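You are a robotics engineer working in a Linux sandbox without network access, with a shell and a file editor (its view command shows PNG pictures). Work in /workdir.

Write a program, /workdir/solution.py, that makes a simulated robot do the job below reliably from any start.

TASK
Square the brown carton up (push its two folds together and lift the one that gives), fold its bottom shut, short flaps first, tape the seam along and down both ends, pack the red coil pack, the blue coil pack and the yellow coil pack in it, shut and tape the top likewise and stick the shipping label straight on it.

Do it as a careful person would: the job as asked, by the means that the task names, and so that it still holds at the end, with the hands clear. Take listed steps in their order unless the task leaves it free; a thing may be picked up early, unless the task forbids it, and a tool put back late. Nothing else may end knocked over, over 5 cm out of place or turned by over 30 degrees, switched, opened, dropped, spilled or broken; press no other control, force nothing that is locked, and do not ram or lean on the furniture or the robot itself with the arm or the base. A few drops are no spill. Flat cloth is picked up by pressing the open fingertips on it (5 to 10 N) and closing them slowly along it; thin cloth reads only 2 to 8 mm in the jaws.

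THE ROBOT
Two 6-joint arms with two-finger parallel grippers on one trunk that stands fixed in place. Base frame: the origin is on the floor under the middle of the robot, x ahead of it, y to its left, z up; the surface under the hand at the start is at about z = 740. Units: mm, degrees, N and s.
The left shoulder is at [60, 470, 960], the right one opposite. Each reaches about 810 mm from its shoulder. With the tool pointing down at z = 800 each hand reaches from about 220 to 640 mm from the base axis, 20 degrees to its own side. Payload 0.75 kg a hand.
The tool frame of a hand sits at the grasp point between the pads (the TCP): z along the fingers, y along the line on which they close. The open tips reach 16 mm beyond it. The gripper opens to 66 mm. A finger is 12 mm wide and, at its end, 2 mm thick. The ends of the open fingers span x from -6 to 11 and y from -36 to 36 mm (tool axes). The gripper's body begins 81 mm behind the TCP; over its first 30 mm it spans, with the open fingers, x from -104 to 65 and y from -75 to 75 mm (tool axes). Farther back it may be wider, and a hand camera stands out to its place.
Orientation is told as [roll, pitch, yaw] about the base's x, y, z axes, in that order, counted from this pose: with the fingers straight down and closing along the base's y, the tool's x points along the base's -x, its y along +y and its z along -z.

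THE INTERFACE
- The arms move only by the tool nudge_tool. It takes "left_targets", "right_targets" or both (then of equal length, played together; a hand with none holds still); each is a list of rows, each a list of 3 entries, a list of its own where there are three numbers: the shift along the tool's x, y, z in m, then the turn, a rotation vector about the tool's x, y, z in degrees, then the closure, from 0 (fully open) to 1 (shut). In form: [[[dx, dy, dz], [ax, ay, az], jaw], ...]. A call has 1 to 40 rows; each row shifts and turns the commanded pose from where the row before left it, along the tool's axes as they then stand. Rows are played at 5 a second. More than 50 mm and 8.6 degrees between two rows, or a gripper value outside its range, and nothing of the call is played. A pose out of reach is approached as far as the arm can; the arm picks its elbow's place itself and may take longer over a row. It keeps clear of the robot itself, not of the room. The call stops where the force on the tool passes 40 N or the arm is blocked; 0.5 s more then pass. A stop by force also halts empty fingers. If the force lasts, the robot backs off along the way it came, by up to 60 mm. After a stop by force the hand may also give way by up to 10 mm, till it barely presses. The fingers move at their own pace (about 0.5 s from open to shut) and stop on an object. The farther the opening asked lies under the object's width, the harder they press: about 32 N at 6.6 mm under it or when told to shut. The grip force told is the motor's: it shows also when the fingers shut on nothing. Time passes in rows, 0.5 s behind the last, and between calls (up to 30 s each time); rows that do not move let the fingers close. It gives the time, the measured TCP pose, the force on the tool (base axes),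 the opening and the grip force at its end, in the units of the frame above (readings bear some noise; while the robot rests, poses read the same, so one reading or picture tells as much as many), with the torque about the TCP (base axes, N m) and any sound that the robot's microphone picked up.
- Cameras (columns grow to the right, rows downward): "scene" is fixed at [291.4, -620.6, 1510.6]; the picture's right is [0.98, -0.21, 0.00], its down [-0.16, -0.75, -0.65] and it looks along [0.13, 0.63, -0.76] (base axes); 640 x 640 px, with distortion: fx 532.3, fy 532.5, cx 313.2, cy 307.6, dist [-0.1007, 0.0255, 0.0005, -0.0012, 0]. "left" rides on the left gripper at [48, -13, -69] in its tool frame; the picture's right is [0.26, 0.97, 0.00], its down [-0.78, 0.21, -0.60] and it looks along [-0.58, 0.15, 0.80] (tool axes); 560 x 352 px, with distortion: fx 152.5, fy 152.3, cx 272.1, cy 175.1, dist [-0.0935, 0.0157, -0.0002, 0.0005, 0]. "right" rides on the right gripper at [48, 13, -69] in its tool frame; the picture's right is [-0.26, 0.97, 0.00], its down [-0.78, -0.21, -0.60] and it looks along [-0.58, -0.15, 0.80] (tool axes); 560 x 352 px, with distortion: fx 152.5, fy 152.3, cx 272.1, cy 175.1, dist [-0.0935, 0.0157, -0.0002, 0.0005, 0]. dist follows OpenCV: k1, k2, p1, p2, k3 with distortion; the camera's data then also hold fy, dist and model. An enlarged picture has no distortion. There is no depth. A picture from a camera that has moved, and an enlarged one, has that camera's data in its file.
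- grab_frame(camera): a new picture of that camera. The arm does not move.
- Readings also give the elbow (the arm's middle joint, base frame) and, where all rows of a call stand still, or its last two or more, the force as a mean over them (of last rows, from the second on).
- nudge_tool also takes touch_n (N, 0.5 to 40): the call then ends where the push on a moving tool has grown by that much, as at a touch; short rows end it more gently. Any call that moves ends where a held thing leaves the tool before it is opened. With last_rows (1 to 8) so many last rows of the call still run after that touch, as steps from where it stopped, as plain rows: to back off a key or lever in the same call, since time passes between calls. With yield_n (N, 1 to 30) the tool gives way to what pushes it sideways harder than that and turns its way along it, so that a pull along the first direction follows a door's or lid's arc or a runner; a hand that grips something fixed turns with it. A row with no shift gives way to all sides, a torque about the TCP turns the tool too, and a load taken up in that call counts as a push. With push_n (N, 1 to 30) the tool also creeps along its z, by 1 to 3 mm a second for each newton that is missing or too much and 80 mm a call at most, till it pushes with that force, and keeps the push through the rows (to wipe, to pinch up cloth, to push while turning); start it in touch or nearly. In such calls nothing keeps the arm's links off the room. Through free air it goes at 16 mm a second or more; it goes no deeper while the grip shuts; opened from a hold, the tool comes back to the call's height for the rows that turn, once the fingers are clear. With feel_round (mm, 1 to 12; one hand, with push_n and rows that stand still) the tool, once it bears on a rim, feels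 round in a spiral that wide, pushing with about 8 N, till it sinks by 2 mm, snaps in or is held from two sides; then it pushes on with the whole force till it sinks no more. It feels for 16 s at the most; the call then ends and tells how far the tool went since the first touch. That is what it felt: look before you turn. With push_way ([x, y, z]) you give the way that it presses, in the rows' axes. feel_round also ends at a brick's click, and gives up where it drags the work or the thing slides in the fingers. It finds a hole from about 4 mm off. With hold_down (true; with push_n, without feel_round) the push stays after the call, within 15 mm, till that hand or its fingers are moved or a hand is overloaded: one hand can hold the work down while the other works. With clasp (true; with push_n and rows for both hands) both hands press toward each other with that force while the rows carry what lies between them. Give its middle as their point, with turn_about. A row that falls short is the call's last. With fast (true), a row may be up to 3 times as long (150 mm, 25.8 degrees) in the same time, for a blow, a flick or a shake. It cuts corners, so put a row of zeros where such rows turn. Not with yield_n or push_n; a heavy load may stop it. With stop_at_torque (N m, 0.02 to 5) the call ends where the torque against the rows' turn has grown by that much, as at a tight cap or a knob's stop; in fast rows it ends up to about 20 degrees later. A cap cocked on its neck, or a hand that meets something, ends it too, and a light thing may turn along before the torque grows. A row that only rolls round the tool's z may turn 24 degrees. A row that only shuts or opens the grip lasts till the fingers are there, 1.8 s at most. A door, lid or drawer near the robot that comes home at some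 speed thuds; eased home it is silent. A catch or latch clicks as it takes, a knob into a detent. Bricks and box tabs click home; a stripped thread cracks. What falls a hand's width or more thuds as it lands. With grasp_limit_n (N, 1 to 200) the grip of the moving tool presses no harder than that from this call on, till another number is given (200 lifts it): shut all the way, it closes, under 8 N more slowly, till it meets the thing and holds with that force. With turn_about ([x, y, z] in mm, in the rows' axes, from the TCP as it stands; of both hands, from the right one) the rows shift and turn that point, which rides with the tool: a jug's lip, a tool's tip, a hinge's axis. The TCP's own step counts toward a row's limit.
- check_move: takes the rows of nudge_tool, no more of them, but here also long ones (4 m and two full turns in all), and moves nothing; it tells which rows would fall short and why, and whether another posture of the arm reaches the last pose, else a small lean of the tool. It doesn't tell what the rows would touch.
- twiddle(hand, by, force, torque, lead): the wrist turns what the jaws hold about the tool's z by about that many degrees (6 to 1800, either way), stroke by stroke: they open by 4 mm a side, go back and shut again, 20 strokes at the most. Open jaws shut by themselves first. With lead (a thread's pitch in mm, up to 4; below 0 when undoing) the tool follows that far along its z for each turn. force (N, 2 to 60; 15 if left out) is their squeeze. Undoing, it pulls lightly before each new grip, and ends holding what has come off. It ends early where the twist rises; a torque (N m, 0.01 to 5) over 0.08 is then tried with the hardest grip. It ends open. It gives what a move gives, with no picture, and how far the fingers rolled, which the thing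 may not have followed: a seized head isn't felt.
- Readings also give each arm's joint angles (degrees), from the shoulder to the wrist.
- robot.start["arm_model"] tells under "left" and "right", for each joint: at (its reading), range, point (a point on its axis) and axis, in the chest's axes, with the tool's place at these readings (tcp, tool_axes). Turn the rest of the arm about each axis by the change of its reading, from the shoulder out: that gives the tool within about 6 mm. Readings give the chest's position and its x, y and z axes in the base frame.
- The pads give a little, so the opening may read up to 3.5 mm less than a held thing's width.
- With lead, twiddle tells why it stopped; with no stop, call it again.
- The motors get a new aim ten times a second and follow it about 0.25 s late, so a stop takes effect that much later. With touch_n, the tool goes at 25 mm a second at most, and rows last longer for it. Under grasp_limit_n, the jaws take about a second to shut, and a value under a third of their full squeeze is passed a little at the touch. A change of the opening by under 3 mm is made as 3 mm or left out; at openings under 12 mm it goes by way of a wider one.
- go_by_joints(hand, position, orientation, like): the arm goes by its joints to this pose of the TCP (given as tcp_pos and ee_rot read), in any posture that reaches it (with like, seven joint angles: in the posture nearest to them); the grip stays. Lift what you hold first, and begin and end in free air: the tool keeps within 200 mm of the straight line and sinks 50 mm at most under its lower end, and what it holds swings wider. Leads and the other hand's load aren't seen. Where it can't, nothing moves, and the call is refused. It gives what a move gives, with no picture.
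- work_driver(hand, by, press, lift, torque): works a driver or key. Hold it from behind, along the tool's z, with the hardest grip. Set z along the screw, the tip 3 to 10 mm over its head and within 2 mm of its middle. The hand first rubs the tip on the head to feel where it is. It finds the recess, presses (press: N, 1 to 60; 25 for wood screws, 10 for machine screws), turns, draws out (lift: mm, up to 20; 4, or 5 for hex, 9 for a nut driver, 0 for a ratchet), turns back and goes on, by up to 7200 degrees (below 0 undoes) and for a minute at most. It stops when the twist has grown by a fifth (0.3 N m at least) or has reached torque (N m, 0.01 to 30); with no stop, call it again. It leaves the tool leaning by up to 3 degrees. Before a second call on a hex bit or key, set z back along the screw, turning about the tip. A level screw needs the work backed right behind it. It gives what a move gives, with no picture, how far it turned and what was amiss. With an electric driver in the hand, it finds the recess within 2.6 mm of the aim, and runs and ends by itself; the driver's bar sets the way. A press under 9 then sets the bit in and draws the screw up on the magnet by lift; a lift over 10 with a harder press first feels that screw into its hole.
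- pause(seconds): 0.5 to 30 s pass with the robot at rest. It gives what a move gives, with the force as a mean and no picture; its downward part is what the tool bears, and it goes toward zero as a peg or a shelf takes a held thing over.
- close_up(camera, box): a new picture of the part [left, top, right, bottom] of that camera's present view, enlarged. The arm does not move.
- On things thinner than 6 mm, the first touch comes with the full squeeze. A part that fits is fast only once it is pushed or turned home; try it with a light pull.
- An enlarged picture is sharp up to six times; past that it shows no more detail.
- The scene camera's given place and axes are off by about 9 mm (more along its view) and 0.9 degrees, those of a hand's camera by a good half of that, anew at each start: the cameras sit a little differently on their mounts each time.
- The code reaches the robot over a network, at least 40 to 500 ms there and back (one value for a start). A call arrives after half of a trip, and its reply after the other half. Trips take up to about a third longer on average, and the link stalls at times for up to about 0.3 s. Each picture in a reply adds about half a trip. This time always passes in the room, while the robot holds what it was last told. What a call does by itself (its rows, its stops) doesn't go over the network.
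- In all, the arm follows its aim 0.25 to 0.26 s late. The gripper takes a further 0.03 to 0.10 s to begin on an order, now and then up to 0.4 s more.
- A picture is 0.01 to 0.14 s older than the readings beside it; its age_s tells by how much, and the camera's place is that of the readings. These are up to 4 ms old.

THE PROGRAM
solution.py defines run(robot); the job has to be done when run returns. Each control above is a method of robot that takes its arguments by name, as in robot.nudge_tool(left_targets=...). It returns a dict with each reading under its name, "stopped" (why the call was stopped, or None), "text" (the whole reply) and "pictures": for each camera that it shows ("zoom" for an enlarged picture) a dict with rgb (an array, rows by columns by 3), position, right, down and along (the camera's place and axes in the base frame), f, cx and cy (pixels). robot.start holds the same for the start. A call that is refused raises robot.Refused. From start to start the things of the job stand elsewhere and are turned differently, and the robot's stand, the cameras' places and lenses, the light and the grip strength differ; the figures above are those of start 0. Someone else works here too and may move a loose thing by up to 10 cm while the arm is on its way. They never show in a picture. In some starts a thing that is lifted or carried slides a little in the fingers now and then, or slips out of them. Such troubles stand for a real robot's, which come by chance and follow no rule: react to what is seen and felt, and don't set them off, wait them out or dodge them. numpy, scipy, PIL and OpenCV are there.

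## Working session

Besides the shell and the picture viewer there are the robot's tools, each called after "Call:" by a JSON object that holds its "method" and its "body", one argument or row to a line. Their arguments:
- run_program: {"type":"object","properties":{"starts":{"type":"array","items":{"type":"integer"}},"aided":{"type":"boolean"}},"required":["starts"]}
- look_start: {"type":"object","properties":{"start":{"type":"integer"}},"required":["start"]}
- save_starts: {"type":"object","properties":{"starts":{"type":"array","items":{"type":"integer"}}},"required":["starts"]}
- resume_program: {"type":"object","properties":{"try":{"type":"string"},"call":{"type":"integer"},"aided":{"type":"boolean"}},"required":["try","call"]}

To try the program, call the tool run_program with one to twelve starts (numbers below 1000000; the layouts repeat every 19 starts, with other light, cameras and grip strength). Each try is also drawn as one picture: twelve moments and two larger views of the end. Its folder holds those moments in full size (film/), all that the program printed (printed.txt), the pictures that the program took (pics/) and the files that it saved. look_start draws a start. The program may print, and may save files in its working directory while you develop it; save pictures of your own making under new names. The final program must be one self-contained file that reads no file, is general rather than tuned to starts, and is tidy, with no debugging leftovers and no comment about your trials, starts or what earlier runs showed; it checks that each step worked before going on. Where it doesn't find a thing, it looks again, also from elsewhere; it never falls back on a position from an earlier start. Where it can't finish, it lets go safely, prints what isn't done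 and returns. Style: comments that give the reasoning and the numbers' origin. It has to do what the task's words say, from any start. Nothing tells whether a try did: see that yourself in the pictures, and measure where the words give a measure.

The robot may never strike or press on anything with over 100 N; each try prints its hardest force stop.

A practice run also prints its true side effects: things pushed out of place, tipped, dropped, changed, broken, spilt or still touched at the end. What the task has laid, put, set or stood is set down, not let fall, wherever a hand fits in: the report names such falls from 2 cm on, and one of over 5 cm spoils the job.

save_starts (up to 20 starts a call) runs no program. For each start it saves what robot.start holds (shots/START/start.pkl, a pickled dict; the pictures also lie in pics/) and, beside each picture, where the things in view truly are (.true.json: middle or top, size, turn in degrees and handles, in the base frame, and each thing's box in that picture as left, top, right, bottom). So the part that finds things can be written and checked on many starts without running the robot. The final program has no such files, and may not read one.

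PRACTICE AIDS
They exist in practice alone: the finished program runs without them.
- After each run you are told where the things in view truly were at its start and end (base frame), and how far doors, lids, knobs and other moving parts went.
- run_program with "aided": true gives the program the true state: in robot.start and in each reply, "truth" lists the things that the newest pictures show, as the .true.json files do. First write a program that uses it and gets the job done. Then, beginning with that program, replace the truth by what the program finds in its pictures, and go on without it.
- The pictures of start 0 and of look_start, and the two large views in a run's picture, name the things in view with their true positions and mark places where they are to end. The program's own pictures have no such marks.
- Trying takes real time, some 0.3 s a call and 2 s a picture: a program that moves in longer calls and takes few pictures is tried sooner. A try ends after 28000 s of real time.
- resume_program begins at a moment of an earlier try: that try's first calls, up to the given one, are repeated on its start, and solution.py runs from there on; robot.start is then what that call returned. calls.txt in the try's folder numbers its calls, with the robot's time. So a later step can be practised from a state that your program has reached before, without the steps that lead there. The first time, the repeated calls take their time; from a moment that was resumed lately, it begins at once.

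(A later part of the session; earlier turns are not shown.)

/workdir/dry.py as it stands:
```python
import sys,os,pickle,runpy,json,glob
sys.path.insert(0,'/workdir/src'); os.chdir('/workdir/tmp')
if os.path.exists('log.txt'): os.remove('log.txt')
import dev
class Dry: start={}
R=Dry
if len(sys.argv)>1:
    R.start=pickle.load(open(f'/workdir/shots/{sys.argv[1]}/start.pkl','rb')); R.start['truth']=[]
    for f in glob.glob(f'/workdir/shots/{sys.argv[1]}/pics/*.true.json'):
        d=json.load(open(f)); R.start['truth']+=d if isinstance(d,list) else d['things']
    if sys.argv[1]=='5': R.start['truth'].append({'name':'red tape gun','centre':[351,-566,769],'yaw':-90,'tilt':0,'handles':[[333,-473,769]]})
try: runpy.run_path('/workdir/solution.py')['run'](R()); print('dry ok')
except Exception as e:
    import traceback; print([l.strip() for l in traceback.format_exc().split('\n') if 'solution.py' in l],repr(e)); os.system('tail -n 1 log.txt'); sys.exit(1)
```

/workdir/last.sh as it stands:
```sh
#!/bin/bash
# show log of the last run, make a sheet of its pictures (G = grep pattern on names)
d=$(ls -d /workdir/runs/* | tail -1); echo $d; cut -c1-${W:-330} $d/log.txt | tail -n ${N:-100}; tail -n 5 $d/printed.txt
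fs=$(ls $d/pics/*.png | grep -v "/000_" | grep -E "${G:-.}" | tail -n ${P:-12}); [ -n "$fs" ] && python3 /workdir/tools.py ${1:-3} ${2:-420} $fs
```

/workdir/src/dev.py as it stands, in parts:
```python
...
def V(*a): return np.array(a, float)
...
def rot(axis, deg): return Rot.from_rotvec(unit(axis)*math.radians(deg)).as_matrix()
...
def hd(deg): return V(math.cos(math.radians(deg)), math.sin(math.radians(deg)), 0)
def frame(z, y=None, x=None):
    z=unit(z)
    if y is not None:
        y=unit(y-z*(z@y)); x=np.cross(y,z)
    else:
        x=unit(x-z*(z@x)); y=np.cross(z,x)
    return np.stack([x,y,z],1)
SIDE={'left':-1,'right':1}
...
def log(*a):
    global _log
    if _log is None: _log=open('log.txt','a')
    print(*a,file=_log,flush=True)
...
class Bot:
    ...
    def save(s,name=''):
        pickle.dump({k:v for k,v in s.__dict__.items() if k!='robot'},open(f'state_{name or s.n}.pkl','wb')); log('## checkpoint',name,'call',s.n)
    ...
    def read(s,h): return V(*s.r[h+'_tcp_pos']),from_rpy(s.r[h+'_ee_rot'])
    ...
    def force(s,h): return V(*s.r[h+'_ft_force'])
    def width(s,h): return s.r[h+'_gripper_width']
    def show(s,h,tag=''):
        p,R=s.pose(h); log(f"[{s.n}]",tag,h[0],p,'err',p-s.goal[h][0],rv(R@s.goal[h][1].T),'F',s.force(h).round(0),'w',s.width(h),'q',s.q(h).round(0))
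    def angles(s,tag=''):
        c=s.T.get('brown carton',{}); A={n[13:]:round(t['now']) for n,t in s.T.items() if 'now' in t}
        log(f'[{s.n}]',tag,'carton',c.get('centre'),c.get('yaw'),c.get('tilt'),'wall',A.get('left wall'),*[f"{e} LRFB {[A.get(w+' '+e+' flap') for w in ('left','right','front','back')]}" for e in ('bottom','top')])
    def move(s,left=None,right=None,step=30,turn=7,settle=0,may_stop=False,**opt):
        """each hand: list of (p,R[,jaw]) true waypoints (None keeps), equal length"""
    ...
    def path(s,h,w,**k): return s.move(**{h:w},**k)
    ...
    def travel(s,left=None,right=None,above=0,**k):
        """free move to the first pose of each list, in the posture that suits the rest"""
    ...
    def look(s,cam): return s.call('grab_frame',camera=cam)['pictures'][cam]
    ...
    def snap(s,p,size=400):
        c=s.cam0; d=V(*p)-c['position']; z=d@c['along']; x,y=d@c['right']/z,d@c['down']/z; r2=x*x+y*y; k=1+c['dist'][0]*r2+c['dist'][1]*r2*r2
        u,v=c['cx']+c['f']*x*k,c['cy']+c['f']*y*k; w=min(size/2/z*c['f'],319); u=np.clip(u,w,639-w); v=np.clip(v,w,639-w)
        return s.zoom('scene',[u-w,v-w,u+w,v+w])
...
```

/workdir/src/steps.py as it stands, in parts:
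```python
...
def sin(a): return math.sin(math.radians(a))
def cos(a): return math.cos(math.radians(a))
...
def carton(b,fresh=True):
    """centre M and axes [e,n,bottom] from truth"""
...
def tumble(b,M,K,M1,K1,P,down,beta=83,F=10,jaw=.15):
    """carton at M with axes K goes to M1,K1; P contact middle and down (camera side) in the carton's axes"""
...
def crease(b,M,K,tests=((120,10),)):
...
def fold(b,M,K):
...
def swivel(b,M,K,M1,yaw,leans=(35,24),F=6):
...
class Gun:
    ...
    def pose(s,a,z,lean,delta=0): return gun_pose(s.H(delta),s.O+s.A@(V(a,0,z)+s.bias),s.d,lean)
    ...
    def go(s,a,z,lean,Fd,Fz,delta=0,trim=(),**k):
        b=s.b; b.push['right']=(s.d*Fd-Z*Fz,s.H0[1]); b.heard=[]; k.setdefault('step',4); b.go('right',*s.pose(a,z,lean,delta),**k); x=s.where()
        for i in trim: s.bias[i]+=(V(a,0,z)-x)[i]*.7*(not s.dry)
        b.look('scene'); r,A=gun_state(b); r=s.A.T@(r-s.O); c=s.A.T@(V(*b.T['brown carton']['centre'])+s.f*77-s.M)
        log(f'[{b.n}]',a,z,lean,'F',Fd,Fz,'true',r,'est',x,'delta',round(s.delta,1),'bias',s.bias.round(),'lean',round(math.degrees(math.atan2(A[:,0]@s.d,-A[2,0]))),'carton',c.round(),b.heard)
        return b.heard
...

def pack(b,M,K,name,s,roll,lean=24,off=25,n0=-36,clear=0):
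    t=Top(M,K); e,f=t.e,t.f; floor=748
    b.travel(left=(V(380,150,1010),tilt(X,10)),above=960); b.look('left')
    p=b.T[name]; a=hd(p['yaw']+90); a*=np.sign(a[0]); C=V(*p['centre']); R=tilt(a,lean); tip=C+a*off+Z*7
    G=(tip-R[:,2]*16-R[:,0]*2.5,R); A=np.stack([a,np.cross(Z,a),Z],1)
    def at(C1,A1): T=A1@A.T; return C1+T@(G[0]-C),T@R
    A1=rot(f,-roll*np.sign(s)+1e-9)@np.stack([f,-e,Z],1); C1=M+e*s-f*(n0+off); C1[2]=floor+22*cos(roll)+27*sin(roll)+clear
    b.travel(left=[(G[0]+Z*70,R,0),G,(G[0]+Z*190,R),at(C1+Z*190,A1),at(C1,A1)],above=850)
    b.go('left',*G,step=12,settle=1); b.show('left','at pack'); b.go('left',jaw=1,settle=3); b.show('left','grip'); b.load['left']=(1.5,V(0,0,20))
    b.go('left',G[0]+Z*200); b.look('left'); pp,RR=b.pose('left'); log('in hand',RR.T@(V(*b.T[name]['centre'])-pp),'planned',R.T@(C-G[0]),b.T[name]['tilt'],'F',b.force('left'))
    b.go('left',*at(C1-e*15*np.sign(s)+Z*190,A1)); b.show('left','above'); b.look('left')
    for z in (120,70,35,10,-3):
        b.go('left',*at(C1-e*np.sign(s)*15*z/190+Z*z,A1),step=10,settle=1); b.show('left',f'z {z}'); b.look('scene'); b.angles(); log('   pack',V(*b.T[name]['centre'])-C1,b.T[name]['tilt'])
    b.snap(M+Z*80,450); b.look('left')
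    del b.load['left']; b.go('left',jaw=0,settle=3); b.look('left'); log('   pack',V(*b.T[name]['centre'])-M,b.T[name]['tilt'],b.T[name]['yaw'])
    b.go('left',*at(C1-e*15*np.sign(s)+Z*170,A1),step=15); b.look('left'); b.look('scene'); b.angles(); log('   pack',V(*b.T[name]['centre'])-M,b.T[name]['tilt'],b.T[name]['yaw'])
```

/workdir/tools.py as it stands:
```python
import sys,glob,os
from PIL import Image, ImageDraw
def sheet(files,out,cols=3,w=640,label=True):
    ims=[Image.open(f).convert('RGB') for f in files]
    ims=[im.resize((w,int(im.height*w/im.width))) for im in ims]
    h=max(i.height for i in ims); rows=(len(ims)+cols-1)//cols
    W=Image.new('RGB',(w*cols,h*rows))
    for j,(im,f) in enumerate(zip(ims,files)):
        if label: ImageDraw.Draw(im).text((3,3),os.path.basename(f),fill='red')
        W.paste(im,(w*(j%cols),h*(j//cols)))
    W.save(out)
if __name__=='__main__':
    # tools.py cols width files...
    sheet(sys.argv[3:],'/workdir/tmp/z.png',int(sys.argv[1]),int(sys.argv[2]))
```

Call:
{"method": "resume_program", "body": {
  "try": "057_start5",
  "call": 200,
  "aided": true
}}

```text
start 5: the program crashed; ended at 529 s after 23 calls; force stops 1, the hardest at 40 N; side effects: order gun is still touched; picture: runs/060_start5/film.png
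truly, at the start (base frame, mm): brown carton middle [412.0, -144.0, 742.0], turned -83.0 degrees; red coil pack middle [423.0, 302.0, 766.0], turned -88.0 degrees; brown carton inside top [368.0, -150.0, 819.0], turned -83.0 degrees; blue coil pack middle [425.0, 214.0, 766.0], turned -90.0 degrees; yellow coil pack middle [426.0, 126.0, 766.0], turned -87.0 degrees; shipping label middle [619.0, -307.0, 815.0], turned -84.0 degrees; grey pack tray middle [425.0, 214.0, 747.0], turned -89.0 degrees; brown carton front bottom flap middle [324.0, -156.0, 742.0], turned to 0.0 degrees (shut 90.0, open 0.0); brown carton left bottom flap middle [324.0, -121.0, 749.0], turned to 0.0 degrees (shut 90.0, open 0.0); brown carton left wall middle [408.0, -110.0, 749.0], turned to 2.0 degrees (shut 90.0, open 0.0); brown carton back bottom flap middle [344.0, -305.0, 751.0], turned to 0.2 degrees (shut 90.0, open 0.0); brown carton back wall middle [432.0, -293.0, 751.0], turned to 178.0 degrees (shut 90.0, open 0.0); blue work shirt middle [625.0, 288.0, 784.0], its own corners (two of the hem, then the upper outer ends) [[533.0, 280.0, 743.0], [636.0, 306.0, 742.0], [545.0, 164.0, 752.0], [558.0, 347.0, 741.0]], the middle of its top edge [734.0, 257.0, 745.0], 12% lying open; brown carton right wall middle [436.0, -328.0, 744.0], turned to 2.0 degrees (shut 90.0, open 0.0); brown carton left top flap middle [492.0, -99.0, 749.0], turned to 0.0 degrees (shut 90.0, open 0.0); brown carton front top flap middle [501.0, -133.0, 742.0], turned to 0.0 degrees (shut 90.0, open 0.0)
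truly, at the end (base frame, mm): brown carton middle [395.0, -180.0, 895.0], turned -93.0 degrees; red coil pack middle [423.0, 302.0, 766.0], turned -88.0 degrees; blue coil pack middle [425.0, 214.0, 766.0], turned -90.0 degrees; yellow coil pack middle [426.0, 126.0, 766.0], turned -87.0 degrees; shipping label middle [619.0, -307.0, 815.0], turned -84.0 degrees; brown carton left wall middle [401.0, -68.0, 818.0], turned to 89.7 degrees (shut 90.0, open 0.0); brown carton left top flap middle [316.0, -63.0, 818.0], turned to -0.0 degrees (shut 90.0, open 0.0); brown carton right wall middle [388.0, -292.0, 818.0], turned to 89.7 degrees (shut 90.0, open 0.0); brown carton right top flap middle [303.0, -287.0, 819.0], turned to -0.0 degrees (shut 90.0, open 0.0); brown carton left bottom flap middle [446.0, -109.0, 819.0], turned to 89.9 degrees (shut 90.0, open 0.0); brown carton right bottom flap middle [437.0, -256.0, 818.0], turned to 89.9 degrees (shut 90.0, open 0.0); brown carton front top flap middle [306.0, -174.0, 896.0], turned to -0.5 degrees (shut 90.0, open 0.0); brown carton front bottom flap middle [445.0, -182.0, 857.0], turned to 90.2 degrees (shut 90.0, open 0.0); brown carton back wall middle [394.0, -180.0, 742.0], turned to 90.3 degrees (shut 90.0, open 0.0); brown carton back bottom flap middle [445.0, -183.0, 780.0], turned to 90.1 degrees (shut 90.0, open 0.0); brown carton back top flap middle [306.0, -175.0, 743.0], turned to 1.3 degrees (shut 90.0, open 0.0)
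truly, parts that move: brown carton front bottom flap turns from 90 (shut) to 0 (open) degrees: 0 at the start, 0 to 90.2 on the way, 90.2 at the end; brown carton left bottom flap turns from 90 (shut) to 0 (open) degrees: 0 at the start, 0 to 89.9 on the way, 89.9 at the end; brown carton left wall turns from 90 (shut) to 0 (open) degrees: 2 at the start, 2 to 89.7 on the way, 89.7 at the end; brown carton back bottom flap turns from 90 (shut) to 0 (open) degrees: 0.2 at the start, 0.2 to 90.2 on the way, 90.1 at the end; brown carton back wall turns from 90 (shut) to 0 (open) degrees: 178 at the start, 90.3 to 178 on the way, 90.3 at the end; brown carton right wall turns from 90 (shut) to 0 (open) degrees: 2 at the start, 2 to 89.7 on the way, 89.7 at the end; brown carton left top flap turns from 90 (shut) to 0 (open) degrees: 0 at the start, 0 to 0 on the way, -0 at the end; brown carton front top flap turns from 90 (shut) to 0 (open) degrees: 0 at the start, -0.6 to 0 on the way, -0.5 at the end
Traceback (most recent call last):
  File "solution.py", line 7, in run
    K1=np.stack([e,-X,-Z],1); tumble(b,M,K,V(345,-150,795),K1,V(0,-25,-30),Z); b.angles(); M,K=carton(b); b.save('upright')
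                              ~~~~~~^^^^^^^^^^^^^^^^^^^^^^^^^^^^^^^^^^^^^^^^^
  File "/workdir/src/steps.py", line 49, in tumble
    moves([(M,K,14)],step=12); moves([(M,K,0)],step=8)
    ~~~~~^^^^^^^^^^^^^^^^^^^^
  File "/workdir/src/steps.py", line 43, in moves
    def moves(poses,**k): b.move(**{h:[hands(*p)[h] for p in poses] for h in SIDE},**k)
                          ~~~~~~^^^^^^^^^^^^^^^^^^^^^^^^^^^^^^^^^^^^^^^^^^^^^^^^^^^^^^^
  File "/workdir/src/dev.py", line 158, in move
    if not may_stop: raise RuntimeError('stopped')
                     ^^^^^^^^^^^^^^^^^^^^^^^^^^^^^
RuntimeError: stopped
```

```bash
cd /workdir && P=0 ./last.sh; ./film.sh 9 12; cat film.sh; ls runs/060_start5/film
```

```text
/workdir/runs/060_start5
resumed /workdir/runs/057_start5/state_taped.pkl 200
carton [ 382.6 -170.4  866.1] e [   4. -100.   -0.] bottom [ -0.  -0. 100.] 5 res 0.5
[205]  l [355.7 -41.5 880.6] err [ 3.  -0.7 -4.9] [0.4 0.2 0.2] F [-8. 20.  0.] w 56.2 q [  47.   42.  101.  129.   56. -152.]
[205]  r [ 361.5 -301.2  884.9] err [-1.1  0.6 -0.7] [ 0.9  0.3 -0.3] F [  6. -11.  -5.] w 55.6 q [  -6.   31.  129.   81.   87. -159.]
[212] turned carton [391.0, -181.0, 939.0] -93.0 178 wall 90 bottom LRFB [90, 90, 90, 90] top LRFB [0, 0, -1, 2]
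[213]  l [417.1 -49.4 845.6] err [ 7.6 -0.   5.6] [-0.4 -0.6  0.5] F [-9. 16.  7.] w 56.2 q [ 40.  60.  76. 116.  68. -52.]
[213]  r [ 409.3 -310.3  843.6] err [-0.2  0.3  3.6] [ 1.   0.  -0.4] F [-7. -7. 10.] w 56.2 q [ -6.  48. 110.  79.  96. -68.]
carton [ 394.5 -180.   818.2] e [  -6. -100.    0.] bottom [100.  -6.   0.] 4 res 0.8
[223] note: stopped in row 6 (right hand): the force on the tool passed its limit at 40 N (the readings are from after the stop); the commanded pose is now the measured one
                          ~~~~~~^^^^^^^^^^^^^^^^^^^^^^^^^^^^^^^^^^^^^^^^^^^^^^^^^^^^^^^
  File "/workdir/src/dev.py", line 158, in move
    if not may_stop: raise RuntimeError('stopped')
                     ^^^^^^^^^^^^^^^^^^^^^^^^^^^^^
RuntimeError: stopped
#!/bin/bash
# film.sh first last [x0 y0 x1 y1]: cropped film frames of the last run -> tmp/z.png
python3 - "$@" <<'P'
import sys,glob
from PIL import Image,ImageDraw
d=sorted(glob.glob('/workdir/runs/*'))[-1]; a=[int(v) for v in sys.argv[1:]]; fs=sorted(glob.glob(d+'/film/*.png'))[a[0]:a[1]+1]; box=a[2:] or [200,70,460,330]
w=400; h=w*(box[3]-box[1])//(box[2]-box[0]); n=min(3,len(fs)); o=Image.new('RGB',(w*n,h*((len(fs)+2)//3)))
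for i,f in enumerate(fs):
    im=Image.open(f).convert('RGB').crop(box).resize((w,h),Image.LANCZOS); ImageDraw.Draw(im).text((2,2),f.split('/')[-1],fill='red'); o.paste(im,(w*(i%3),h*(i//3)))
o.save('/workdir/tmp/z.png')
P
00_475s.png
01_475s.png
02_476s.png
03_476s.png
04_501s.png
05_501s.png
06_501s.png
07_501s.png
08_528s.png
09_528s.png
10_529s.png
11_529s.png
```

View /workdir/tmp/z.png

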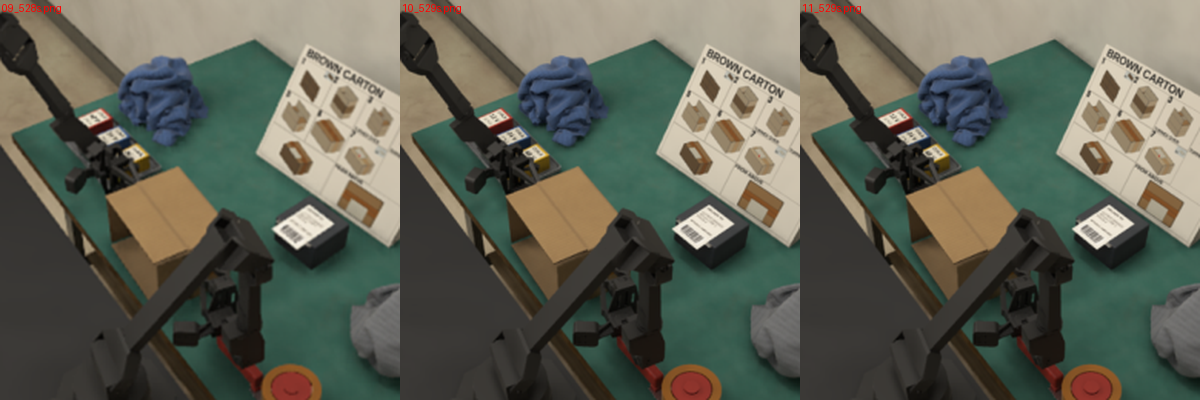

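```bash
cd /workdir && cat > solution.py <<'E'
import sys; sys.path.insert(0,'/workdir/src')
from steps import *
def run(robot):
    b=Bot(robot,'/workdir/runs/057_start5/state_taped.pkl'); M,K=carton(b); e=hd(-90)
    K1=np.stack([e,Z,-X],1); tumble(b,M,K,V(375,-172,819),K1,V(0,40,10),-Y); M,K=carton(b)
    K1=np.stack([e,-X,-Z],1); tumble(b,M,K,V(345,-155,795),K1,V(0,38,-36),Z); b.angles(); M,K=carton(b); b.save('upright')
    swivel(b,M,K,V(M[0],-40,M[2]),-90,(35,35)); M,K=carton(b)
    b.move(**{h:(b.goal[h][0]+Z*100+s*e*60,None) for h,s in SIDE.items()}); b.save('packing')
    pack(b,M,K,'red coil pack',66,22); b.save('red')
E
python3 dry.py
```

```text
dry ok
```

Call:
{"method": "resume_program", "body": {
  "try": "057_start5",
  "call": 200,
  "aided": true
}}

```text
start 5: the program ran to its end; ended at 607 s after 68 calls; force stops 0; side effects: none; picture: runs/061_start5/film.png
truly, at the start (base frame, mm): brown carton middle [412.0, -144.0, 742.0], turned -83.0 degrees; red coil pack middle [423.0, 302.0, 766.0], turned -88.0 degrees; brown carton inside top [368.0, -150.0, 819.0], turned -83.0 degrees; blue coil pack middle [425.0, 214.0, 766.0], turned -90.0 degrees; yellow coil pack middle [426.0, 126.0, 766.0], turned -87.0 degrees; shipping label middle [619.0, -307.0, 815.0], turned -84.0 degrees; grey pack tray middle [425.0, 214.0, 747.0], turned -89.0 degrees; brown carton front bottom flap middle [324.0, -156.0, 742.0], turned to 0.0 degrees (shut 90.0, open 0.0); brown carton left bottom flap middle [324.0, -121.0, 749.0], turned to 0.0 degrees (shut 90.0, open 0.0); brown carton left wall middle [408.0, -110.0, 749.0], turned to 2.0 degrees (shut 90.0, open 0.0); brown carton back bottom flap middle [344.0, -305.0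, 751.0], turned to 0.2 degrees (shut 90.0, open 0.0); brown carton back wall middle [432.0, -293.0, 751.0], turned to 178.0 degrees (shut 90.0, open 0.0); blue work shirt middle [625.0, 288.0, 784.0], its own corners (two of the hem, then the upper outer ends) [[533.0, 280.0, 743.0], [636.0, 306.0, 742.0], [545.0, 164.0, 752.0], [558.0, 347.0, 741.0]], the middle of its top edge [734.0, 257.0, 745.0], 12% lying open; brown carton right wall middle [436.0, -328.0, 744.0], turned to 2.0 degrees (shut 90.0, open 0.0); brown carton left top flap middle [492.0, -99.0, 749.0], turned to 0.0 degrees (shut 90.0, open 0.0); brown carton front top flap middle [501.0, -133.0, 742.0], turned to 0.0 degrees (shut 90.0, open 0.0)
truly, at the end (base frame, mm): brown carton middle [417.0, -44.0, 792.0], turned -91.0 degrees; red coil pack middle [357.0, -117.0, 769.0], turned -95.0 degrees; brown carton inside top [340.0, -43.0, 748.0], turned -91.0 degrees; blue coil pack middle [425.0, 214.0, 766.0], turned -90.0 degrees; yellow coil pack middle [426.0, 126.0, 766.0], turned -87.0 degrees; shipping label middle [619.0, -307.0, 815.0], turned -84.0 degrees; brown carton front top flap middle [418.0, -44.0, 881.0], turned to -0.5 degrees (shut 90.0, open 0.0); brown carton right top flap middle [339.0, -155.0, 877.0], turned to -0.0 degrees (shut 90.0, open 0.0); brown carton back top flap middle [264.0, -43.0, 881.0], turned to 1.3 degrees (shut 90.0, open 0.0); brown carton left top flap middle [342.0, 69.0, 877.0], turned to -0.0 degrees (shut 90.0, open 0.0); brown carton right wall middle [339.0, -155.0, 792.0], turned to 89.6 degrees (shut 90.0, open 0.0); brown carton back wall middle [264.0, -43.0, 792.0], turned to 90.4 degrees (shut 90.0, open 0.0); brown carton right bottom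 flap middle [339.0, -117.0, 746.0], turned to 89.8 degrees (shut 90.0, open 0.0); brown carton front bottom flap middle [379.0, -43.0, 742.0], turned to 90.1 degrees (shut 90.0, open 0.0); brown carton left wall middle [342.0, 69.0, 792.0], turned to 89.6 degrees (shut 90.0, open 0.0); brown carton back bottom flap middle [302.0, -43.0, 742.0], turned to 90.0 degrees (shut 90.0, open 0.0)
truly, parts that move: brown carton front bottom flap turns from 90 (shut) to 0 (open) degrees: 0 at the start, 0 to 90.2 on the way, 90.1 at the end; brown carton left bottom flap turns from 90 (shut) to 0 (open) degrees: 0 at the start, 0 to 89.9 on the way, 89.8 at the end; brown carton left wall turns from 90 (shut) to 0 (open) degrees: 2 at the start, 2 to 89.7 on the way, 89.6 at the end; brown carton back bottom flap turns from 90 (shut) to 0 (open) degrees: 0.2 at the start, 0.2 to 90.2 on the way, 90 at the end; brown carton back wall turns from 90 (shut) to 0 (open) degrees: 178 at the start, 90.3 to 178 on the way, 90.4 at the end; brown carton right wall turns from 90 (shut) to 0 (open) degrees: 2 at the start, 2 to 89.7 on the way, 89.6 at the end; brown carton left top flap turns from 90 (shut) to 0 (open) degrees: 0 at the start, 0 to 0 on the way, -0 at the end; brown carton front top flap turns from 90 (shut) to 0 (open) degrees: 0 at the start, -0.9 to 0 on the way, -0.5 at the end
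```

```bash
cd /workdir && W=200 G="left|zoom" P=6 ./last.sh 3 450 | sed 's/wall 90 bottom LRFB \[90, 90, 90, 90\]//' | tail -n 32
```

```text
[223]  r [ 406.  -305.5  849. ] err [-2.2  0.6 -8. ] [ 0.   1.3 -0.4] F [ 3. -9. -1.] w 55.9 q [  -5.   46.  113. -100.  -94.  113.]
[230] turned carton [418.0, -161.0, 865.0] -91.0 91  top LRFB [0, 0, 0, 1]
[231]  l [309.9 -27.3 836.7] err [ 2.9 -2.9  5.2] [-0.2 -1.2 -0.4] F [-10.  25.   9.] w 56.4 q [  50.   45.  108.  134.   63. -162.]
[231]  r [ 306.7 -287.2  827. ] err [-0.3 -1.6 -4.5] [-0.1  1.2 -0.9] F [ -4. -14.   8.] w 55.9 q [ -4.  40. 139. -93. -83.   2.]
[232]  carton [414.0, -161.0, 792.0] -92.0 90  top LRFB [0, 0, 0, 1]
carton [ 337.  -159.2  792. ] e [  -3. -100.    0.] bottom [   0.    0. -100.] 4 res 0.7
## checkpoint upright call 233
carton [340.4 -42.8 792.1] e [  -1. -100.    0.] bottom [  -0.   -0. -100.] 5 res 0.7
## checkpoint packing call 242
[246] at pack l [443.8 301.1 787.3] err [ 0.  -1.7 -1.3] [-0.3  0.   0.3] F [ 3. -2.  5.] w 66.0 q [ 29.  23. 121. -39.  19.  68.]
[247] grip l [443.7 301.4 787. ] err [-0.1 -1.3 -1.6] [-0.3  0.2  0.2] F [-1.  0.  4.] w 53.6 q [ 29.  23. 121. -39.  19.  67.]
in hand [27.9 -0.2 10.5] planned [28.2 -0.  12.2] 0 F [  0.3   0.4 -10. ]
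[250] above l [372.8 -85.7 987.6] err [ 1.1  0.  -1.9] [ 0.5 -0.2  0.1] F [-11.  24.  -8.] w 53.6 q [ 65.  41.  48. -15.  63.  72.]
[252] z 120 l [374.9 -92.2 919.7] err [ 3.3 -1.   0.2] [ 0.1 -0.5 -0. ] F [ 3. -4.  3.] w 53.6 q [ 65.  43.  56. -17.  52.  76.]
[253]  carton [417.0, -43.0, 792.0] -91.0 90  top LRFB [0, 0, 0, 1]
   pack [  3.3   8.9 121.5] 22
[254] z 70 l [374.1 -96.2 868.9] err [ 2.5 -1.1 -0.6] [ 0.3 -0.7  0.1] F [ 2. -3.  2.] w 53.6 q [ 65.  47.  59. -19.  46.  79.]
[255]  carton [417.0, -43.0, 792.0] -91.0 90  top LRFB [0, 0, 0, 1]
   pack [ 2.3  4.9 71.5] 21
[256] z 35 l [374.9 -98.6 836. ] err [ 3.4 -0.7  1.5] [ 0.2 -0.7  0.1] F [ 2. -3.  4.] w 53.6 q [ 65.  50.  59. -20.  42.  81.]
[257]  carton [417.0, -43.0, 792.0] -91.0 90  top LRFB [0, 0, 0, 1]
   pack [ 3.3  1.9 38.5] 22
[258] z 10 l [373.7 -98.7 806.1] err [ 2.1  1.2 -3.4] [ 1.1 -0.2  0. ] F [-8. 19.  2.] w 53.6 q [ 65.  53.  59. -21.  41.  82.]
[259]  carton [417.0, -43.0, 792.0] -91.0 90  top LRFB [0, 0, 0, 1]
   pack [2.3 1.9 8.5] 21
[260] z -3 l [ 377.6 -103.7  805.9] err [ 6.1 -2.8  9.4] [-0.1 -1.4  0. ] F [-7. 16.  7.] w 53.6 q [ 65.  54.  58. -22.  39.  83.]
[261]  carton [418.0, -44.0, 792.0] -91.0 90  top LRFB [0, 0, 0, 1]
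   pack [ 6.3 -3.1  7.5] 22
   pack [ 16.6 -74.2 -23.1] 0 -95.0
[268]  carton [417.0, -44.0, 792.0] -91.0 90  top LRFB [0, 0, 0, 1]
   pack [ 16.6 -74.2 -23.1] 0 -95.0
## checkpoint red call 268
```

View /workdir/tmp/z.png

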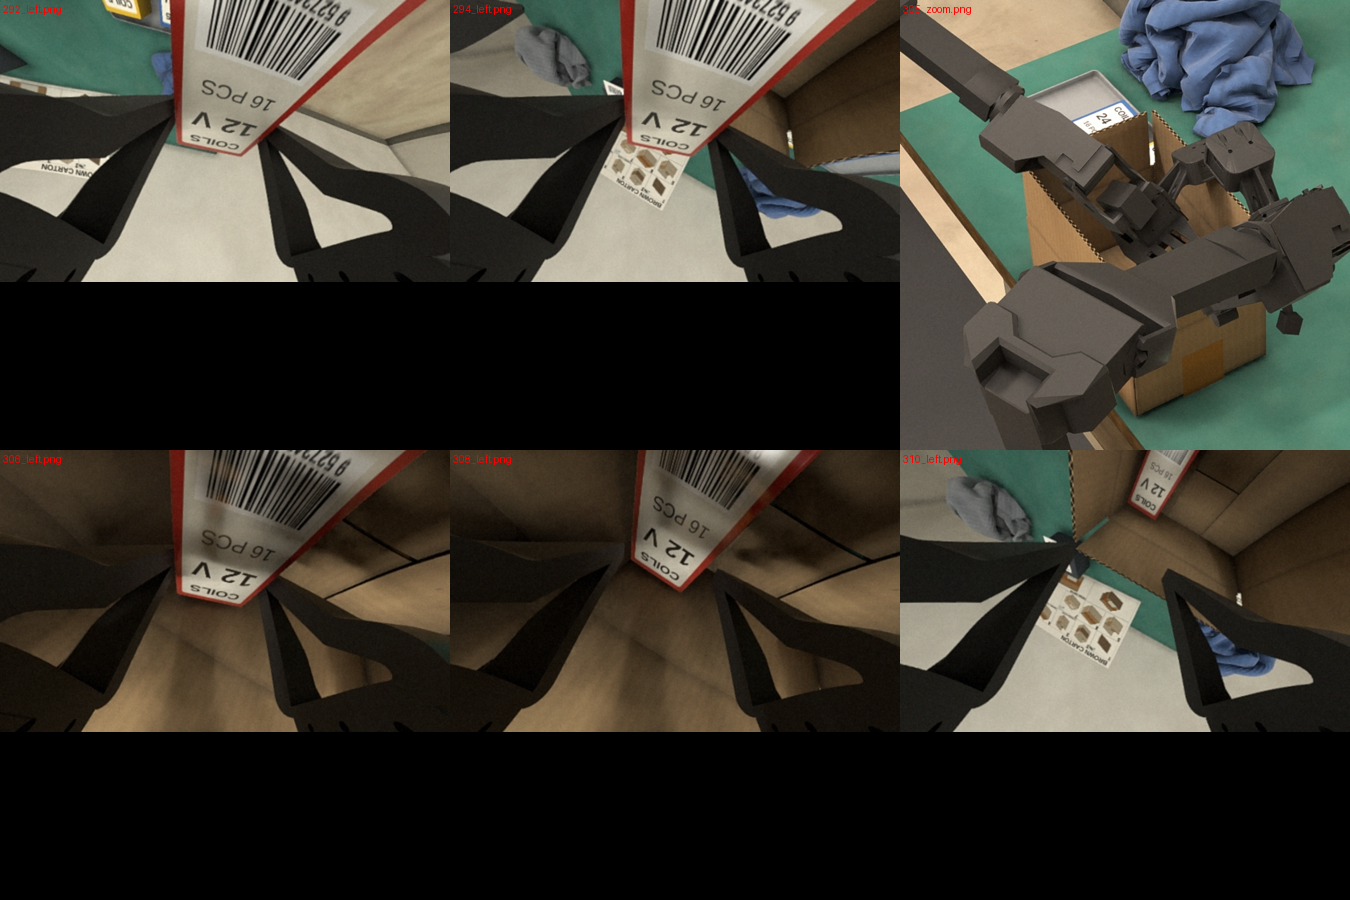

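```bash
cd /workdir && python3 - <<'E'
s=open('src/steps.py').read()
s=s.replace("n0=-36,clear=0):","n0=-36,nose=0):").replace("@np.stack([f,-e,Z],1); C1","@rot(e,nose+1e-9)@np.stack([f,-e,Z],1); C1").replace("27*sin(roll)+clear","27*sin(roll)+52*sin(nose)")
s=s.replace("for z in (120,70,35,10,-3):","for z in (70,10,-3):").replace("    b.snap(M+Z*80,450); b.look('left')\n","")
s=s.replace("b.go('left',*G,step=12,settle=1); b.show('left','at pack'); b.go('left',jaw=1,settle=3); b.show('left','grip')","b.go('left',*G,step=12,settle=1); b.go('left',jaw=1,settle=3)")
open('src/steps.py','w').write(s)
E
cat > solution.py <<'E'
import sys; sys.path.insert(0,'/workdir/src')
from steps import *
def run(robot):
    b=Bot(robot,'/workdir/runs/061_start5/state_red.pkl'); M,K=carton(b); e=hd(-90)
    pack(b,M,K,'blue coil pack',-66,22,26,30,-40,5); M,K=carton(b)
    pack(b,M,K,'yellow coil pack',0,0,26,30,-40,5); M,K=carton(b); b.save('packed')
    swivel(b,M,K,V(M[0],-130,M[2]),-90,(35,35)); M,K=carton(b); b.save('moved')
    crease(b,M,K); M,K=carton(b); b.save('creased')
    fold(b,M,K); M,K=carton(b); b.save('shut')
E
python3 dry.py
```

```text
!! ik trouble left 7 8 [374.1  -1.4 995.8] [ 66.1  42.8  43.7 -35.5  95.6  57.2] None
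["try: runpy.run_path('/workdir/solution.py')['run'](R()); print('dry ok')", 'File "/workdir/solution.py", line 5, in run'] RuntimeError('ik')
```

```bash
cd /workdir && python3 - <<'E'
s=open('src/steps.py').read()
s=s.replace("C1-e*15*np.sign(s)+Z*190","C1+Z*180").replace("C1-e*np.sign(s)*15*z/190+Z*z","C1+Z*z").replace("C1-e*15*np.sign(s)+Z*170","C1+Z*160").replace("at(C1+Z*190,A1)","at(C1+Z*180,A1)")
open('src/steps.py','w').write(s)
E
sed -i "s/-66,22,26/-66,20,26/" solution.py; python3 dry.py
```

```text
dry ok
```

Call:
{"method": "resume_program", "body": {
  "try": "061_start5",
  "call": 268,
  "aided": true
}}

```text
start 5: the program crashed; ended at 643 s after 26 calls; force stops 1, the hardest at 40 N; side effects: order carton left top is still touched; order carton front top is still touched; picture: runs/062_start5/film.png
truly, at the start (base frame, mm): brown carton middle [412.0, -144.0, 742.0], turned -83.0 degrees; red coil pack middle [423.0, 302.0, 766.0], turned -88.0 degrees; brown carton inside top [368.0, -150.0, 819.0], turned -83.0 degrees; blue coil pack middle [425.0, 214.0, 766.0], turned -90.0 degrees; yellow coil pack middle [426.0, 126.0, 766.0], turned -87.0 degrees; shipping label middle [619.0, -307.0, 815.0], turned -84.0 degrees; grey pack tray middle [425.0, 214.0, 747.0], turned -89.0 degrees; brown carton front bottom flap middle [324.0, -156.0, 742.0], turned to 0.0 degrees (shut 90.0, open 0.0); brown carton left bottom flap middle [324.0, -121.0, 749.0], turned to 0.0 degrees (shut 90.0, open 0.0); brown carton left wall middle [408.0, -110.0, 749.0], turned to 2.0 degrees (shut 90.0, open 0.0); brown carton back bottom flap middle [344.0, -305.0, 751.0], turned to 0.2 degrees (shut 90.0, open 0.0); brown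 carton back wall middle [432.0, -293.0, 751.0], turned to 178.0 degrees (shut 90.0, open 0.0); blue work shirt middle [625.0, 288.0, 784.0], its own corners (two of the hem, then the upper outer ends) [[533.0, 280.0, 743.0], [636.0, 306.0, 742.0], [545.0, 164.0, 752.0], [558.0, 347.0, 741.0]], the middle of its top edge [734.0, 257.0, 745.0], 12% lying open; brown carton right wall middle [436.0, -328.0, 744.0], turned to 2.0 degrees (shut 90.0, open 0.0); brown carton left top flap middle [492.0, -99.0, 749.0], turned to 0.0 degrees (shut 90.0, open 0.0); brown carton front top flap middle [501.0, -133.0, 742.0], turned to 0.0 degrees (shut 90.0, open 0.0)
truly, at the end (base frame, mm): brown carton middle [423.0, -44.0, 792.0], turned -91.0 degrees; red coil pack middle [361.0, -117.0, 776.0], turned -95.0 degrees; brown carton inside top [342.0, -43.0, 756.0], turned -91.0 degrees; blue coil pack middle [358.0, 23.0, 776.0], turned -91.0 degrees; yellow coil pack middle [426.0, 126.0, 766.0], turned -87.0 degrees; shipping label middle [619.0, -307.0, 815.0], turned -84.0 degrees; brown carton left top flap middle [358.0, 63.0, 885.0], turned to 8.5 degrees (shut 90.0, open 0.0); brown carton right top flap middle [356.0, -155.0, 885.0], turned to -0.0 degrees (shut 90.0, open 0.0); brown carton left wall middle [348.0, 69.0, 801.0], turned to 89.6 degrees (shut 90.0, open 0.0); grey pack tray middle [425.0, 214.0, 747.0], turned -89.0 degrees; brown carton front top flap middle [436.0, -44.0, 880.0], turned to -2.5 degrees (shut 90.0, open 0.0); brown carton right wall middle [346.0, -155.0, 801.0], turned to 89.6 degrees (shut 90.0, open 0.0); brown carton front bottom flap middle [380.0, -43.0, 746.0], turned to 90.0 degrees (shut 90.0, open 0.0); brown carton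 back top flap middle [281.0, -43.0, 898.0], turned to -0.7 degrees (shut 90.0, open 0.0); blue work shirt middle [625.0, 288.0, 784.0], its own corners (two of the hem, then the upper outer ends) [[533.0, 280.0, 743.0], [636.0, 306.0, 742.0], [545.0, 164.0, 752.0], [558.0, 347.0, 741.0]], the middle of its top edge [734.0, 257.0, 745.0], 12% lying open; brown carton back bottom flap middle [303.0, -43.0, 755.0], turned to 90.0 degrees (shut 90.0, open 0.0)
truly, parts that move: brown carton front bottom flap turns from 90 (shut) to 0 (open) degrees: 0 at the start, 0 to 90.2 on the way, 90 at the end; brown carton left bottom flap turns from 90 (shut) to 0 (open) degrees: 0 at the start, 0 to 89.9 on the way, 89.7 at the end; brown carton left wall turns from 90 (shut) to 0 (open) degrees: 2 at the start, 2 to 89.7 on the way, 89.6 at the end; brown carton back bottom flap turns from 90 (shut) to 0 (open) degrees: 0.2 at the start, 0.2 to 90.2 on the way, 90 at the end; brown carton back wall turns from 90 (shut) to 0 (open) degrees: 178 at the start, 90.3 to 178 on the way, 90.4 at the end; brown carton right wall turns from 90 (shut) to 0 (open) degrees: 2 at the start, 2 to 89.7 on the way, 89.6 at the end; brown carton left top flap turns from 90 (shut) to 0 (open) degrees: 0 at the start, 0 to 8.5 on the way, 8.5 at the end; brown carton front top flap turns from 90 (shut) to 0 (open) degrees: 0 at the start, -2.6 to 0 on the way, -2.5 at the end
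Traceback (most recent call last):
  File "solution.py", line 6, in run
    pack(b,M,K,'yellow coil pack',0,0,26,30,-40,5); M,K=carton(b); b.save('packed')
    ~~~~^^^^^^^^^^^^^^^^^^^^^^^^^^^^^^^^^^^^^^^^^^
  File "/workdir/src/steps.py", line 180, in pack
    b.go('left',*G,step=12,settle=1); b.go('left',jaw=1,settle=3); b.load['left']=(1.5,V(0,0,20))
    ~~~~^^^^^^^^^^^^^^^^^^^^^^^^^^^^
  File "/workdir/src/dev.py", line 160, in go
    def go(s,h,p=None,R=None,jaw=None,**k): return s.move(**{h:(p,R,jaw)},**k)
                                                   ~~~~~~^^^^^^^^^^^^^^^^^^^^^
  File "/workdir/src/dev.py", line 158, in move
    if not may_stop: raise RuntimeError('stopped')
                     ^^^^^^^^^^^^^^^^^^^^^^^^^^^^^
RuntimeError: stopped
```

```bash
cd /workdir && W=200 P=0 ./last.sh 3 450 | sed 's/wall 90 bottom LRFB \[90, 90, 90, 90\]//' | head -n 22
```

```text
/workdir/runs/062_start5
resumed /workdir/runs/061_start5/state_red.pkl 268
carton [340.4 -43.2 792.1] e [  -1. -100.   -0.] bottom [   0.    0. -100.] 5 res 0.7
in hand [33.3 -0.9  8.2] planned [32.5  0.   9.1] 0 F [ -0.4  -0.1 -10.3]
[277] above l [375.   13.4 984.5] err [ 0.8 -0.6 -1.1] [ 0.2 -0.2  0.1] F [-10.  24.  -7.] w 53.6 q [ 68.  46.  41. -37.  97.  58.]
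[279] z 70 l [377.4  11.  876.7] err [ 3.2 -3.   1.2] [ 0.1 -0.8  0.1] F [ 2. -4.  4.] w 53.6 q [ 68.  50.  54. -37.  83.  69.]
[280]  carton [417.0, -44.0, 792.0] -91.0 90  top LRFB [0, 0, 0, 1]
   pack [ 1.8 -3.7 71.6] 21
[281] z 10 l [377.3  12.5 816.1] err [ 3.1 -1.5  0.6] [ 0.1 -0.9 -0.1] F [ 0. -2.  3.] w 53.6 q [ 68.  54.  58. -38.  76.  74.]
[282]  carton [417.0, -44.0, 792.0] -91.0 90  top LRFB [0, 0, 0, 1]
   pack [ 1.8 -2.7 10.6] 21
[283] z -3 l [377.5  12.1 804.2] err [ 3.2 -1.9  1.6] [ 0.2 -0.9 -0.1] F [ 2. -5.  5.] w 53.6 q [ 68.  56.  57. -38.  75.  74.]
[284]  carton [417.0, -44.0, 792.0] -91.0 90  top LRFB [0, 0, 0, 1]
   pack [ 1.8 -2.7 -1.4] 21
   pack [ 13.6  66.2 -23.1] 0 -91.0
[289]  carton [417.0, -44.0, 792.0] -91.0 90  top LRFB [0, 0, 0, -1]
   pack [ 13.6  66.2 -23.1] 0 -91.0
carton [340.5 -43.2 792. ] e [  -1. -100.    0.] bottom [   0.    0. -100.] 4 res 0.6
[294] note: stopped in row 7 (left hand): the force on the tool passed its limit at 40 N (the readings are from after the stop); the commanded pose is now the measured one
                                                   ~~~~~~^^^^^^^^^^^^^^^^^^^^^
  File "/workdir/src/dev.py", line 158, in move
    if not may_stop: raise RuntimeError('stopped')
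```

```bash
cd /workdir && python3 - <<'E'
s=open('src/steps.py').read()
s=s.replace("rot(f,-roll*np.sign(s)+1e-9)","rot(f,-roll*np.sign(s+1e-6)+1e-9)")
open('src/steps.py','w').write(s)
E
cat > solution.py <<'E'
import sys; sys.path.insert(0,'/workdir/src')
from steps import *
def run(robot):
    b=Bot(robot,'/workdir/runs/061_start5/state_red.pkl'); M,K=carton(b); e=hd(-90)
    pack(b,M,K,'blue coil pack',-66,20,26,30,-40,5); M,K=carton(b); b.save('blue')
    swivel(b,M,K,V(M[0],-85,M[2]),-90,(35,35)); M,K=carton(b)
    b.move(**{h:(b.goal[h][0]+Z*100+s*e*60,None) for h,s in SIDE.items()})
    pack(b,M,K,'yellow coil pack',4,14,26,30,-40,5); M,K=carton(b); b.save('packed')
    swivel(b,M,K,V(M[0],-130,M[2]),-90,(35,35)); M,K=carton(b); b.save('moved')
    crease(b,M,K); M,K=carton(b); b.save('creased')
    fold(b,M,K); M,K=carton(b); b.save('shut')
E
python3 dry.py
```

```text
dry ok
```

Call:
{"method": "resume_program", "body": {
  "try": "061_start5",
  "call": 268,
  "aided": true
}}

```text
start 5: the program crashed; ended at 655 s after 28 calls; force stops 1, the hardest at 40 N; side effects: order carton left is still touched; order carton does not stay where it was left; picture: runs/063_start5/film.png
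truly, at the start (base frame, mm): brown carton middle [412.0, -144.0, 742.0], turned -83.0 degrees; red coil pack middle [423.0, 302.0, 766.0], turned -88.0 degrees; brown carton inside top [368.0, -150.0, 819.0], turned -83.0 degrees; blue coil pack middle [425.0, 214.0, 766.0], turned -90.0 degrees; yellow coil pack middle [426.0, 126.0, 766.0], turned -87.0 degrees; shipping label middle [619.0, -307.0, 815.0], turned -84.0 degrees; grey pack tray middle [425.0, 214.0, 747.0], turned -89.0 degrees; brown carton front bottom flap middle [324.0, -156.0, 742.0], turned to 0.0 degrees (shut 90.0, open 0.0); brown carton left bottom flap middle [324.0, -121.0, 749.0], turned to 0.0 degrees (shut 90.0, open 0.0); brown carton left wall middle [408.0, -110.0, 749.0], turned to 2.0 degrees (shut 90.0, open 0.0); brown carton back bottom flap middle [344.0, -305.0, 751.0], turned to 0.2 degrees (shut 90.0, open 0.0); brown carton back wall middle [432.0, -293.0, 751.0], turned to 178.0 degrees (shut 90.0, open 0.0); blue work shirt middle [625.0, 288.0, 784.0], its own corners (two of the hem, then the upper outer ends) [[533.0, 280.0, 743.0], [636.0, 306.0, 742.0], [545.0, 164.0, 752.0], [558.0, 347.0, 741.0]], the middle of its top edge [734.0, 257.0, 745.0], 12% lying open; brown carton right wall middle [436.0, -328.0, 744.0], turned to 2.0 degrees (shut 90.0, open 0.0); brown carton left top flap middle [492.0, -99.0, 749.0], turned to 0.0 degrees (shut 90.0, open 0.0); brown carton front top flap middle [501.0, -133.0, 742.0], turned to 0.0 degrees (shut 90.0, open 0.0)
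truly, at the end (base frame, mm): brown carton middle [417.0, -10.0, 834.0], turned -91.0 degrees; red coil pack middle [360.0, -13.0, 806.0], turned -91.0 degrees; brown carton inside top [340.0, -28.0, 794.0], turned -91.0 degrees; blue coil pack middle [354.0, 55.0, 777.0], turned -91.0 degrees; yellow coil pack middle [426.0, 126.0, 766.0], turned -87.0 degrees; shipping label middle [619.0, -307.0, 815.0], turned -84.0 degrees; brown carton left top flap middle [343.0, 143.0, 849.0], turned to -29.0 degrees (shut 90.0, open 0.0); brown carton left wall middle [342.0, 92.0, 785.0], turned to 89.6 degrees (shut 90.0, open 0.0); brown carton left bottom flap middle [341.0, 37.0, 759.0], turned to 89.7 degrees (shut 90.0, open 0.0); brown carton right bottom flap middle [338.0, -96.0, 824.0], turned to 89.7 degrees (shut 90.0, open 0.0); brown carton right wall middle [338.0, -110.0, 883.0], turned to 89.6 degrees (shut 90.0, open 0.0); brown carton front top flap middle [418.0, 29.0, 914.0], turned to -0.5 degrees (shut 90.0, open 0.0); brown carton back top flap middle [263.0, 31.0, 914.0], turned to -0.7 degrees (shut 90.0, open 0.0); brown carton back wall middle [263.0, -8.0, 834.0], turned to 90.4 degrees (shut 90.0, open 0.0); brown carton front bottom flap middle [378.0, -31.0, 788.0], turned to 90.0 degrees (shut 90.0, open 0.0); brown carton back bottom flap middle [301.0, -31.0, 788.0], turned to 90.0 degrees (shut 90.0, open 0.0)
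truly, parts that move: brown carton front bottom flap turns from 90 (shut) to 0 (open) degrees: 0 at the start, 0 to 90.1 on the way, 90 at the end; brown carton left bottom flap turns from 90 (shut) to 0 (open) degrees: 0 at the start, 0 to 89.8 on the way, 89.7 at the end; brown carton left wall turns from 90 (shut) to 0 (open) degrees: 2 at the start, 2 to 89.6 on the way, 89.6 at the end; brown carton back bottom flap turns from 90 (shut) to 0 (open) degrees: 0.2 at the start, 0.2 to 90 on the way, 90 at the end; brown carton back wall turns from 90 (shut) to 0 (open) degrees: 178 at the start, 90.4 to 178 on the way, 90.4 at the end; brown carton right wall turns from 90 (shut) to 0 (open) degrees: 2 at the start, 2 to 89.6 on the way, 89.6 at the end; brown carton left top flap turns from 90 (shut) to 0 (open) degrees: 0 at the start, -52.4 to 0 on the way, -29 at the end; brown carton front top flap turns from 90 (shut) to 0 (open) degrees: 0 at the start, -0.5 to 0 on the way, -0.5 at the end
Traceback (most recent call last):
  File "solution.py", line 6, in run
    swivel(b,M,K,V(M[0],-85,M[2]),-90,(35,35)); M,K=carton(b)
    ~~~~~~^^^^^^^^^^^^^^^^^^^^^^^^^^^^^^^^^^^^
  File "/workdir/src/steps.py", line 122, in swivel
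    moves([(0,15)]); moves([(0,)],step=8)
    ~~~~~^^^^^^^^^^
  File "/workdir/src/steps.py", line 120, in moves
    def moves(P,**k): b.move(**{h:[hands(*p)[h] for p in P] for h in SIDE},**k)
                      ~~~~~~^^^^^^^^^^^^^^^^^^^^^^^^^^^^^^^^^^^^^^^^^^^^^^^^^^^
  File "/workdir/src/dev.py", line 158, in move
    if not may_stop: raise RuntimeError('stopped')
                     ^^^^^^^^^^^^^^^^^^^^^^^^^^^^^
RuntimeError: stopped
```

```bash
cd /workdir && cat > solution.py <<'E'
import sys; sys.path.insert(0,'/workdir/src')
from steps import *
def lab(b,tag):
    t=b.T['shipping label']; p,R=b.pose('right'); log(b.n,tag,{k:v for k,v in t.items() if k not in('name','box')},'in tool',R.T@(V(*t['centre'])-p),'w',b.width('right'),'F',b.force('right').round(),getattr(b,'heard',''))
def run(robot):
    b=Bot(robot,start=5); t=b.T['shipping label']; C=V(*t['centre']); a=hd(t['yaw']+90); s=np.cross(Z,a)
    def H(along,up,pitch,w):
        R=frame(a*cos(pitch)-Z*sin(pitch),x=s); return C+a*along+Z*up-R[:,2]*16-R[:,0]*2.5,R,1-w/66
    b.travel(right=[H(-100,25,25,30),H(-42,0,25,30),H(-60,100,25,0)],above=900); b.look('right'); b.snap(C-a*30,250)
    b.go('right',*H(-70,0,25,30),step=10); b.go('right',*H(-42,-2,25,30),step=5,settle=1); b.show('right'); b.look('right'); b.snap(C-a*30,250)
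    b.go('right',*H(-42,-2,25,0),settle=3); b.snap(C-a*30,250); lab(b,'pinch'); b.save('pinch')
    for al,up in ((-47,15),(-55,40),(-70,75),(-90,130)):
        b.go('right',*H(al,up,25,0),step=5,settle=1); b.snap(C-a*30+Z*up/2,280); lab(b,up)
    b.look('right'); b.save('held')
E
python3 dry.py 5
```

```text
dry ok
```

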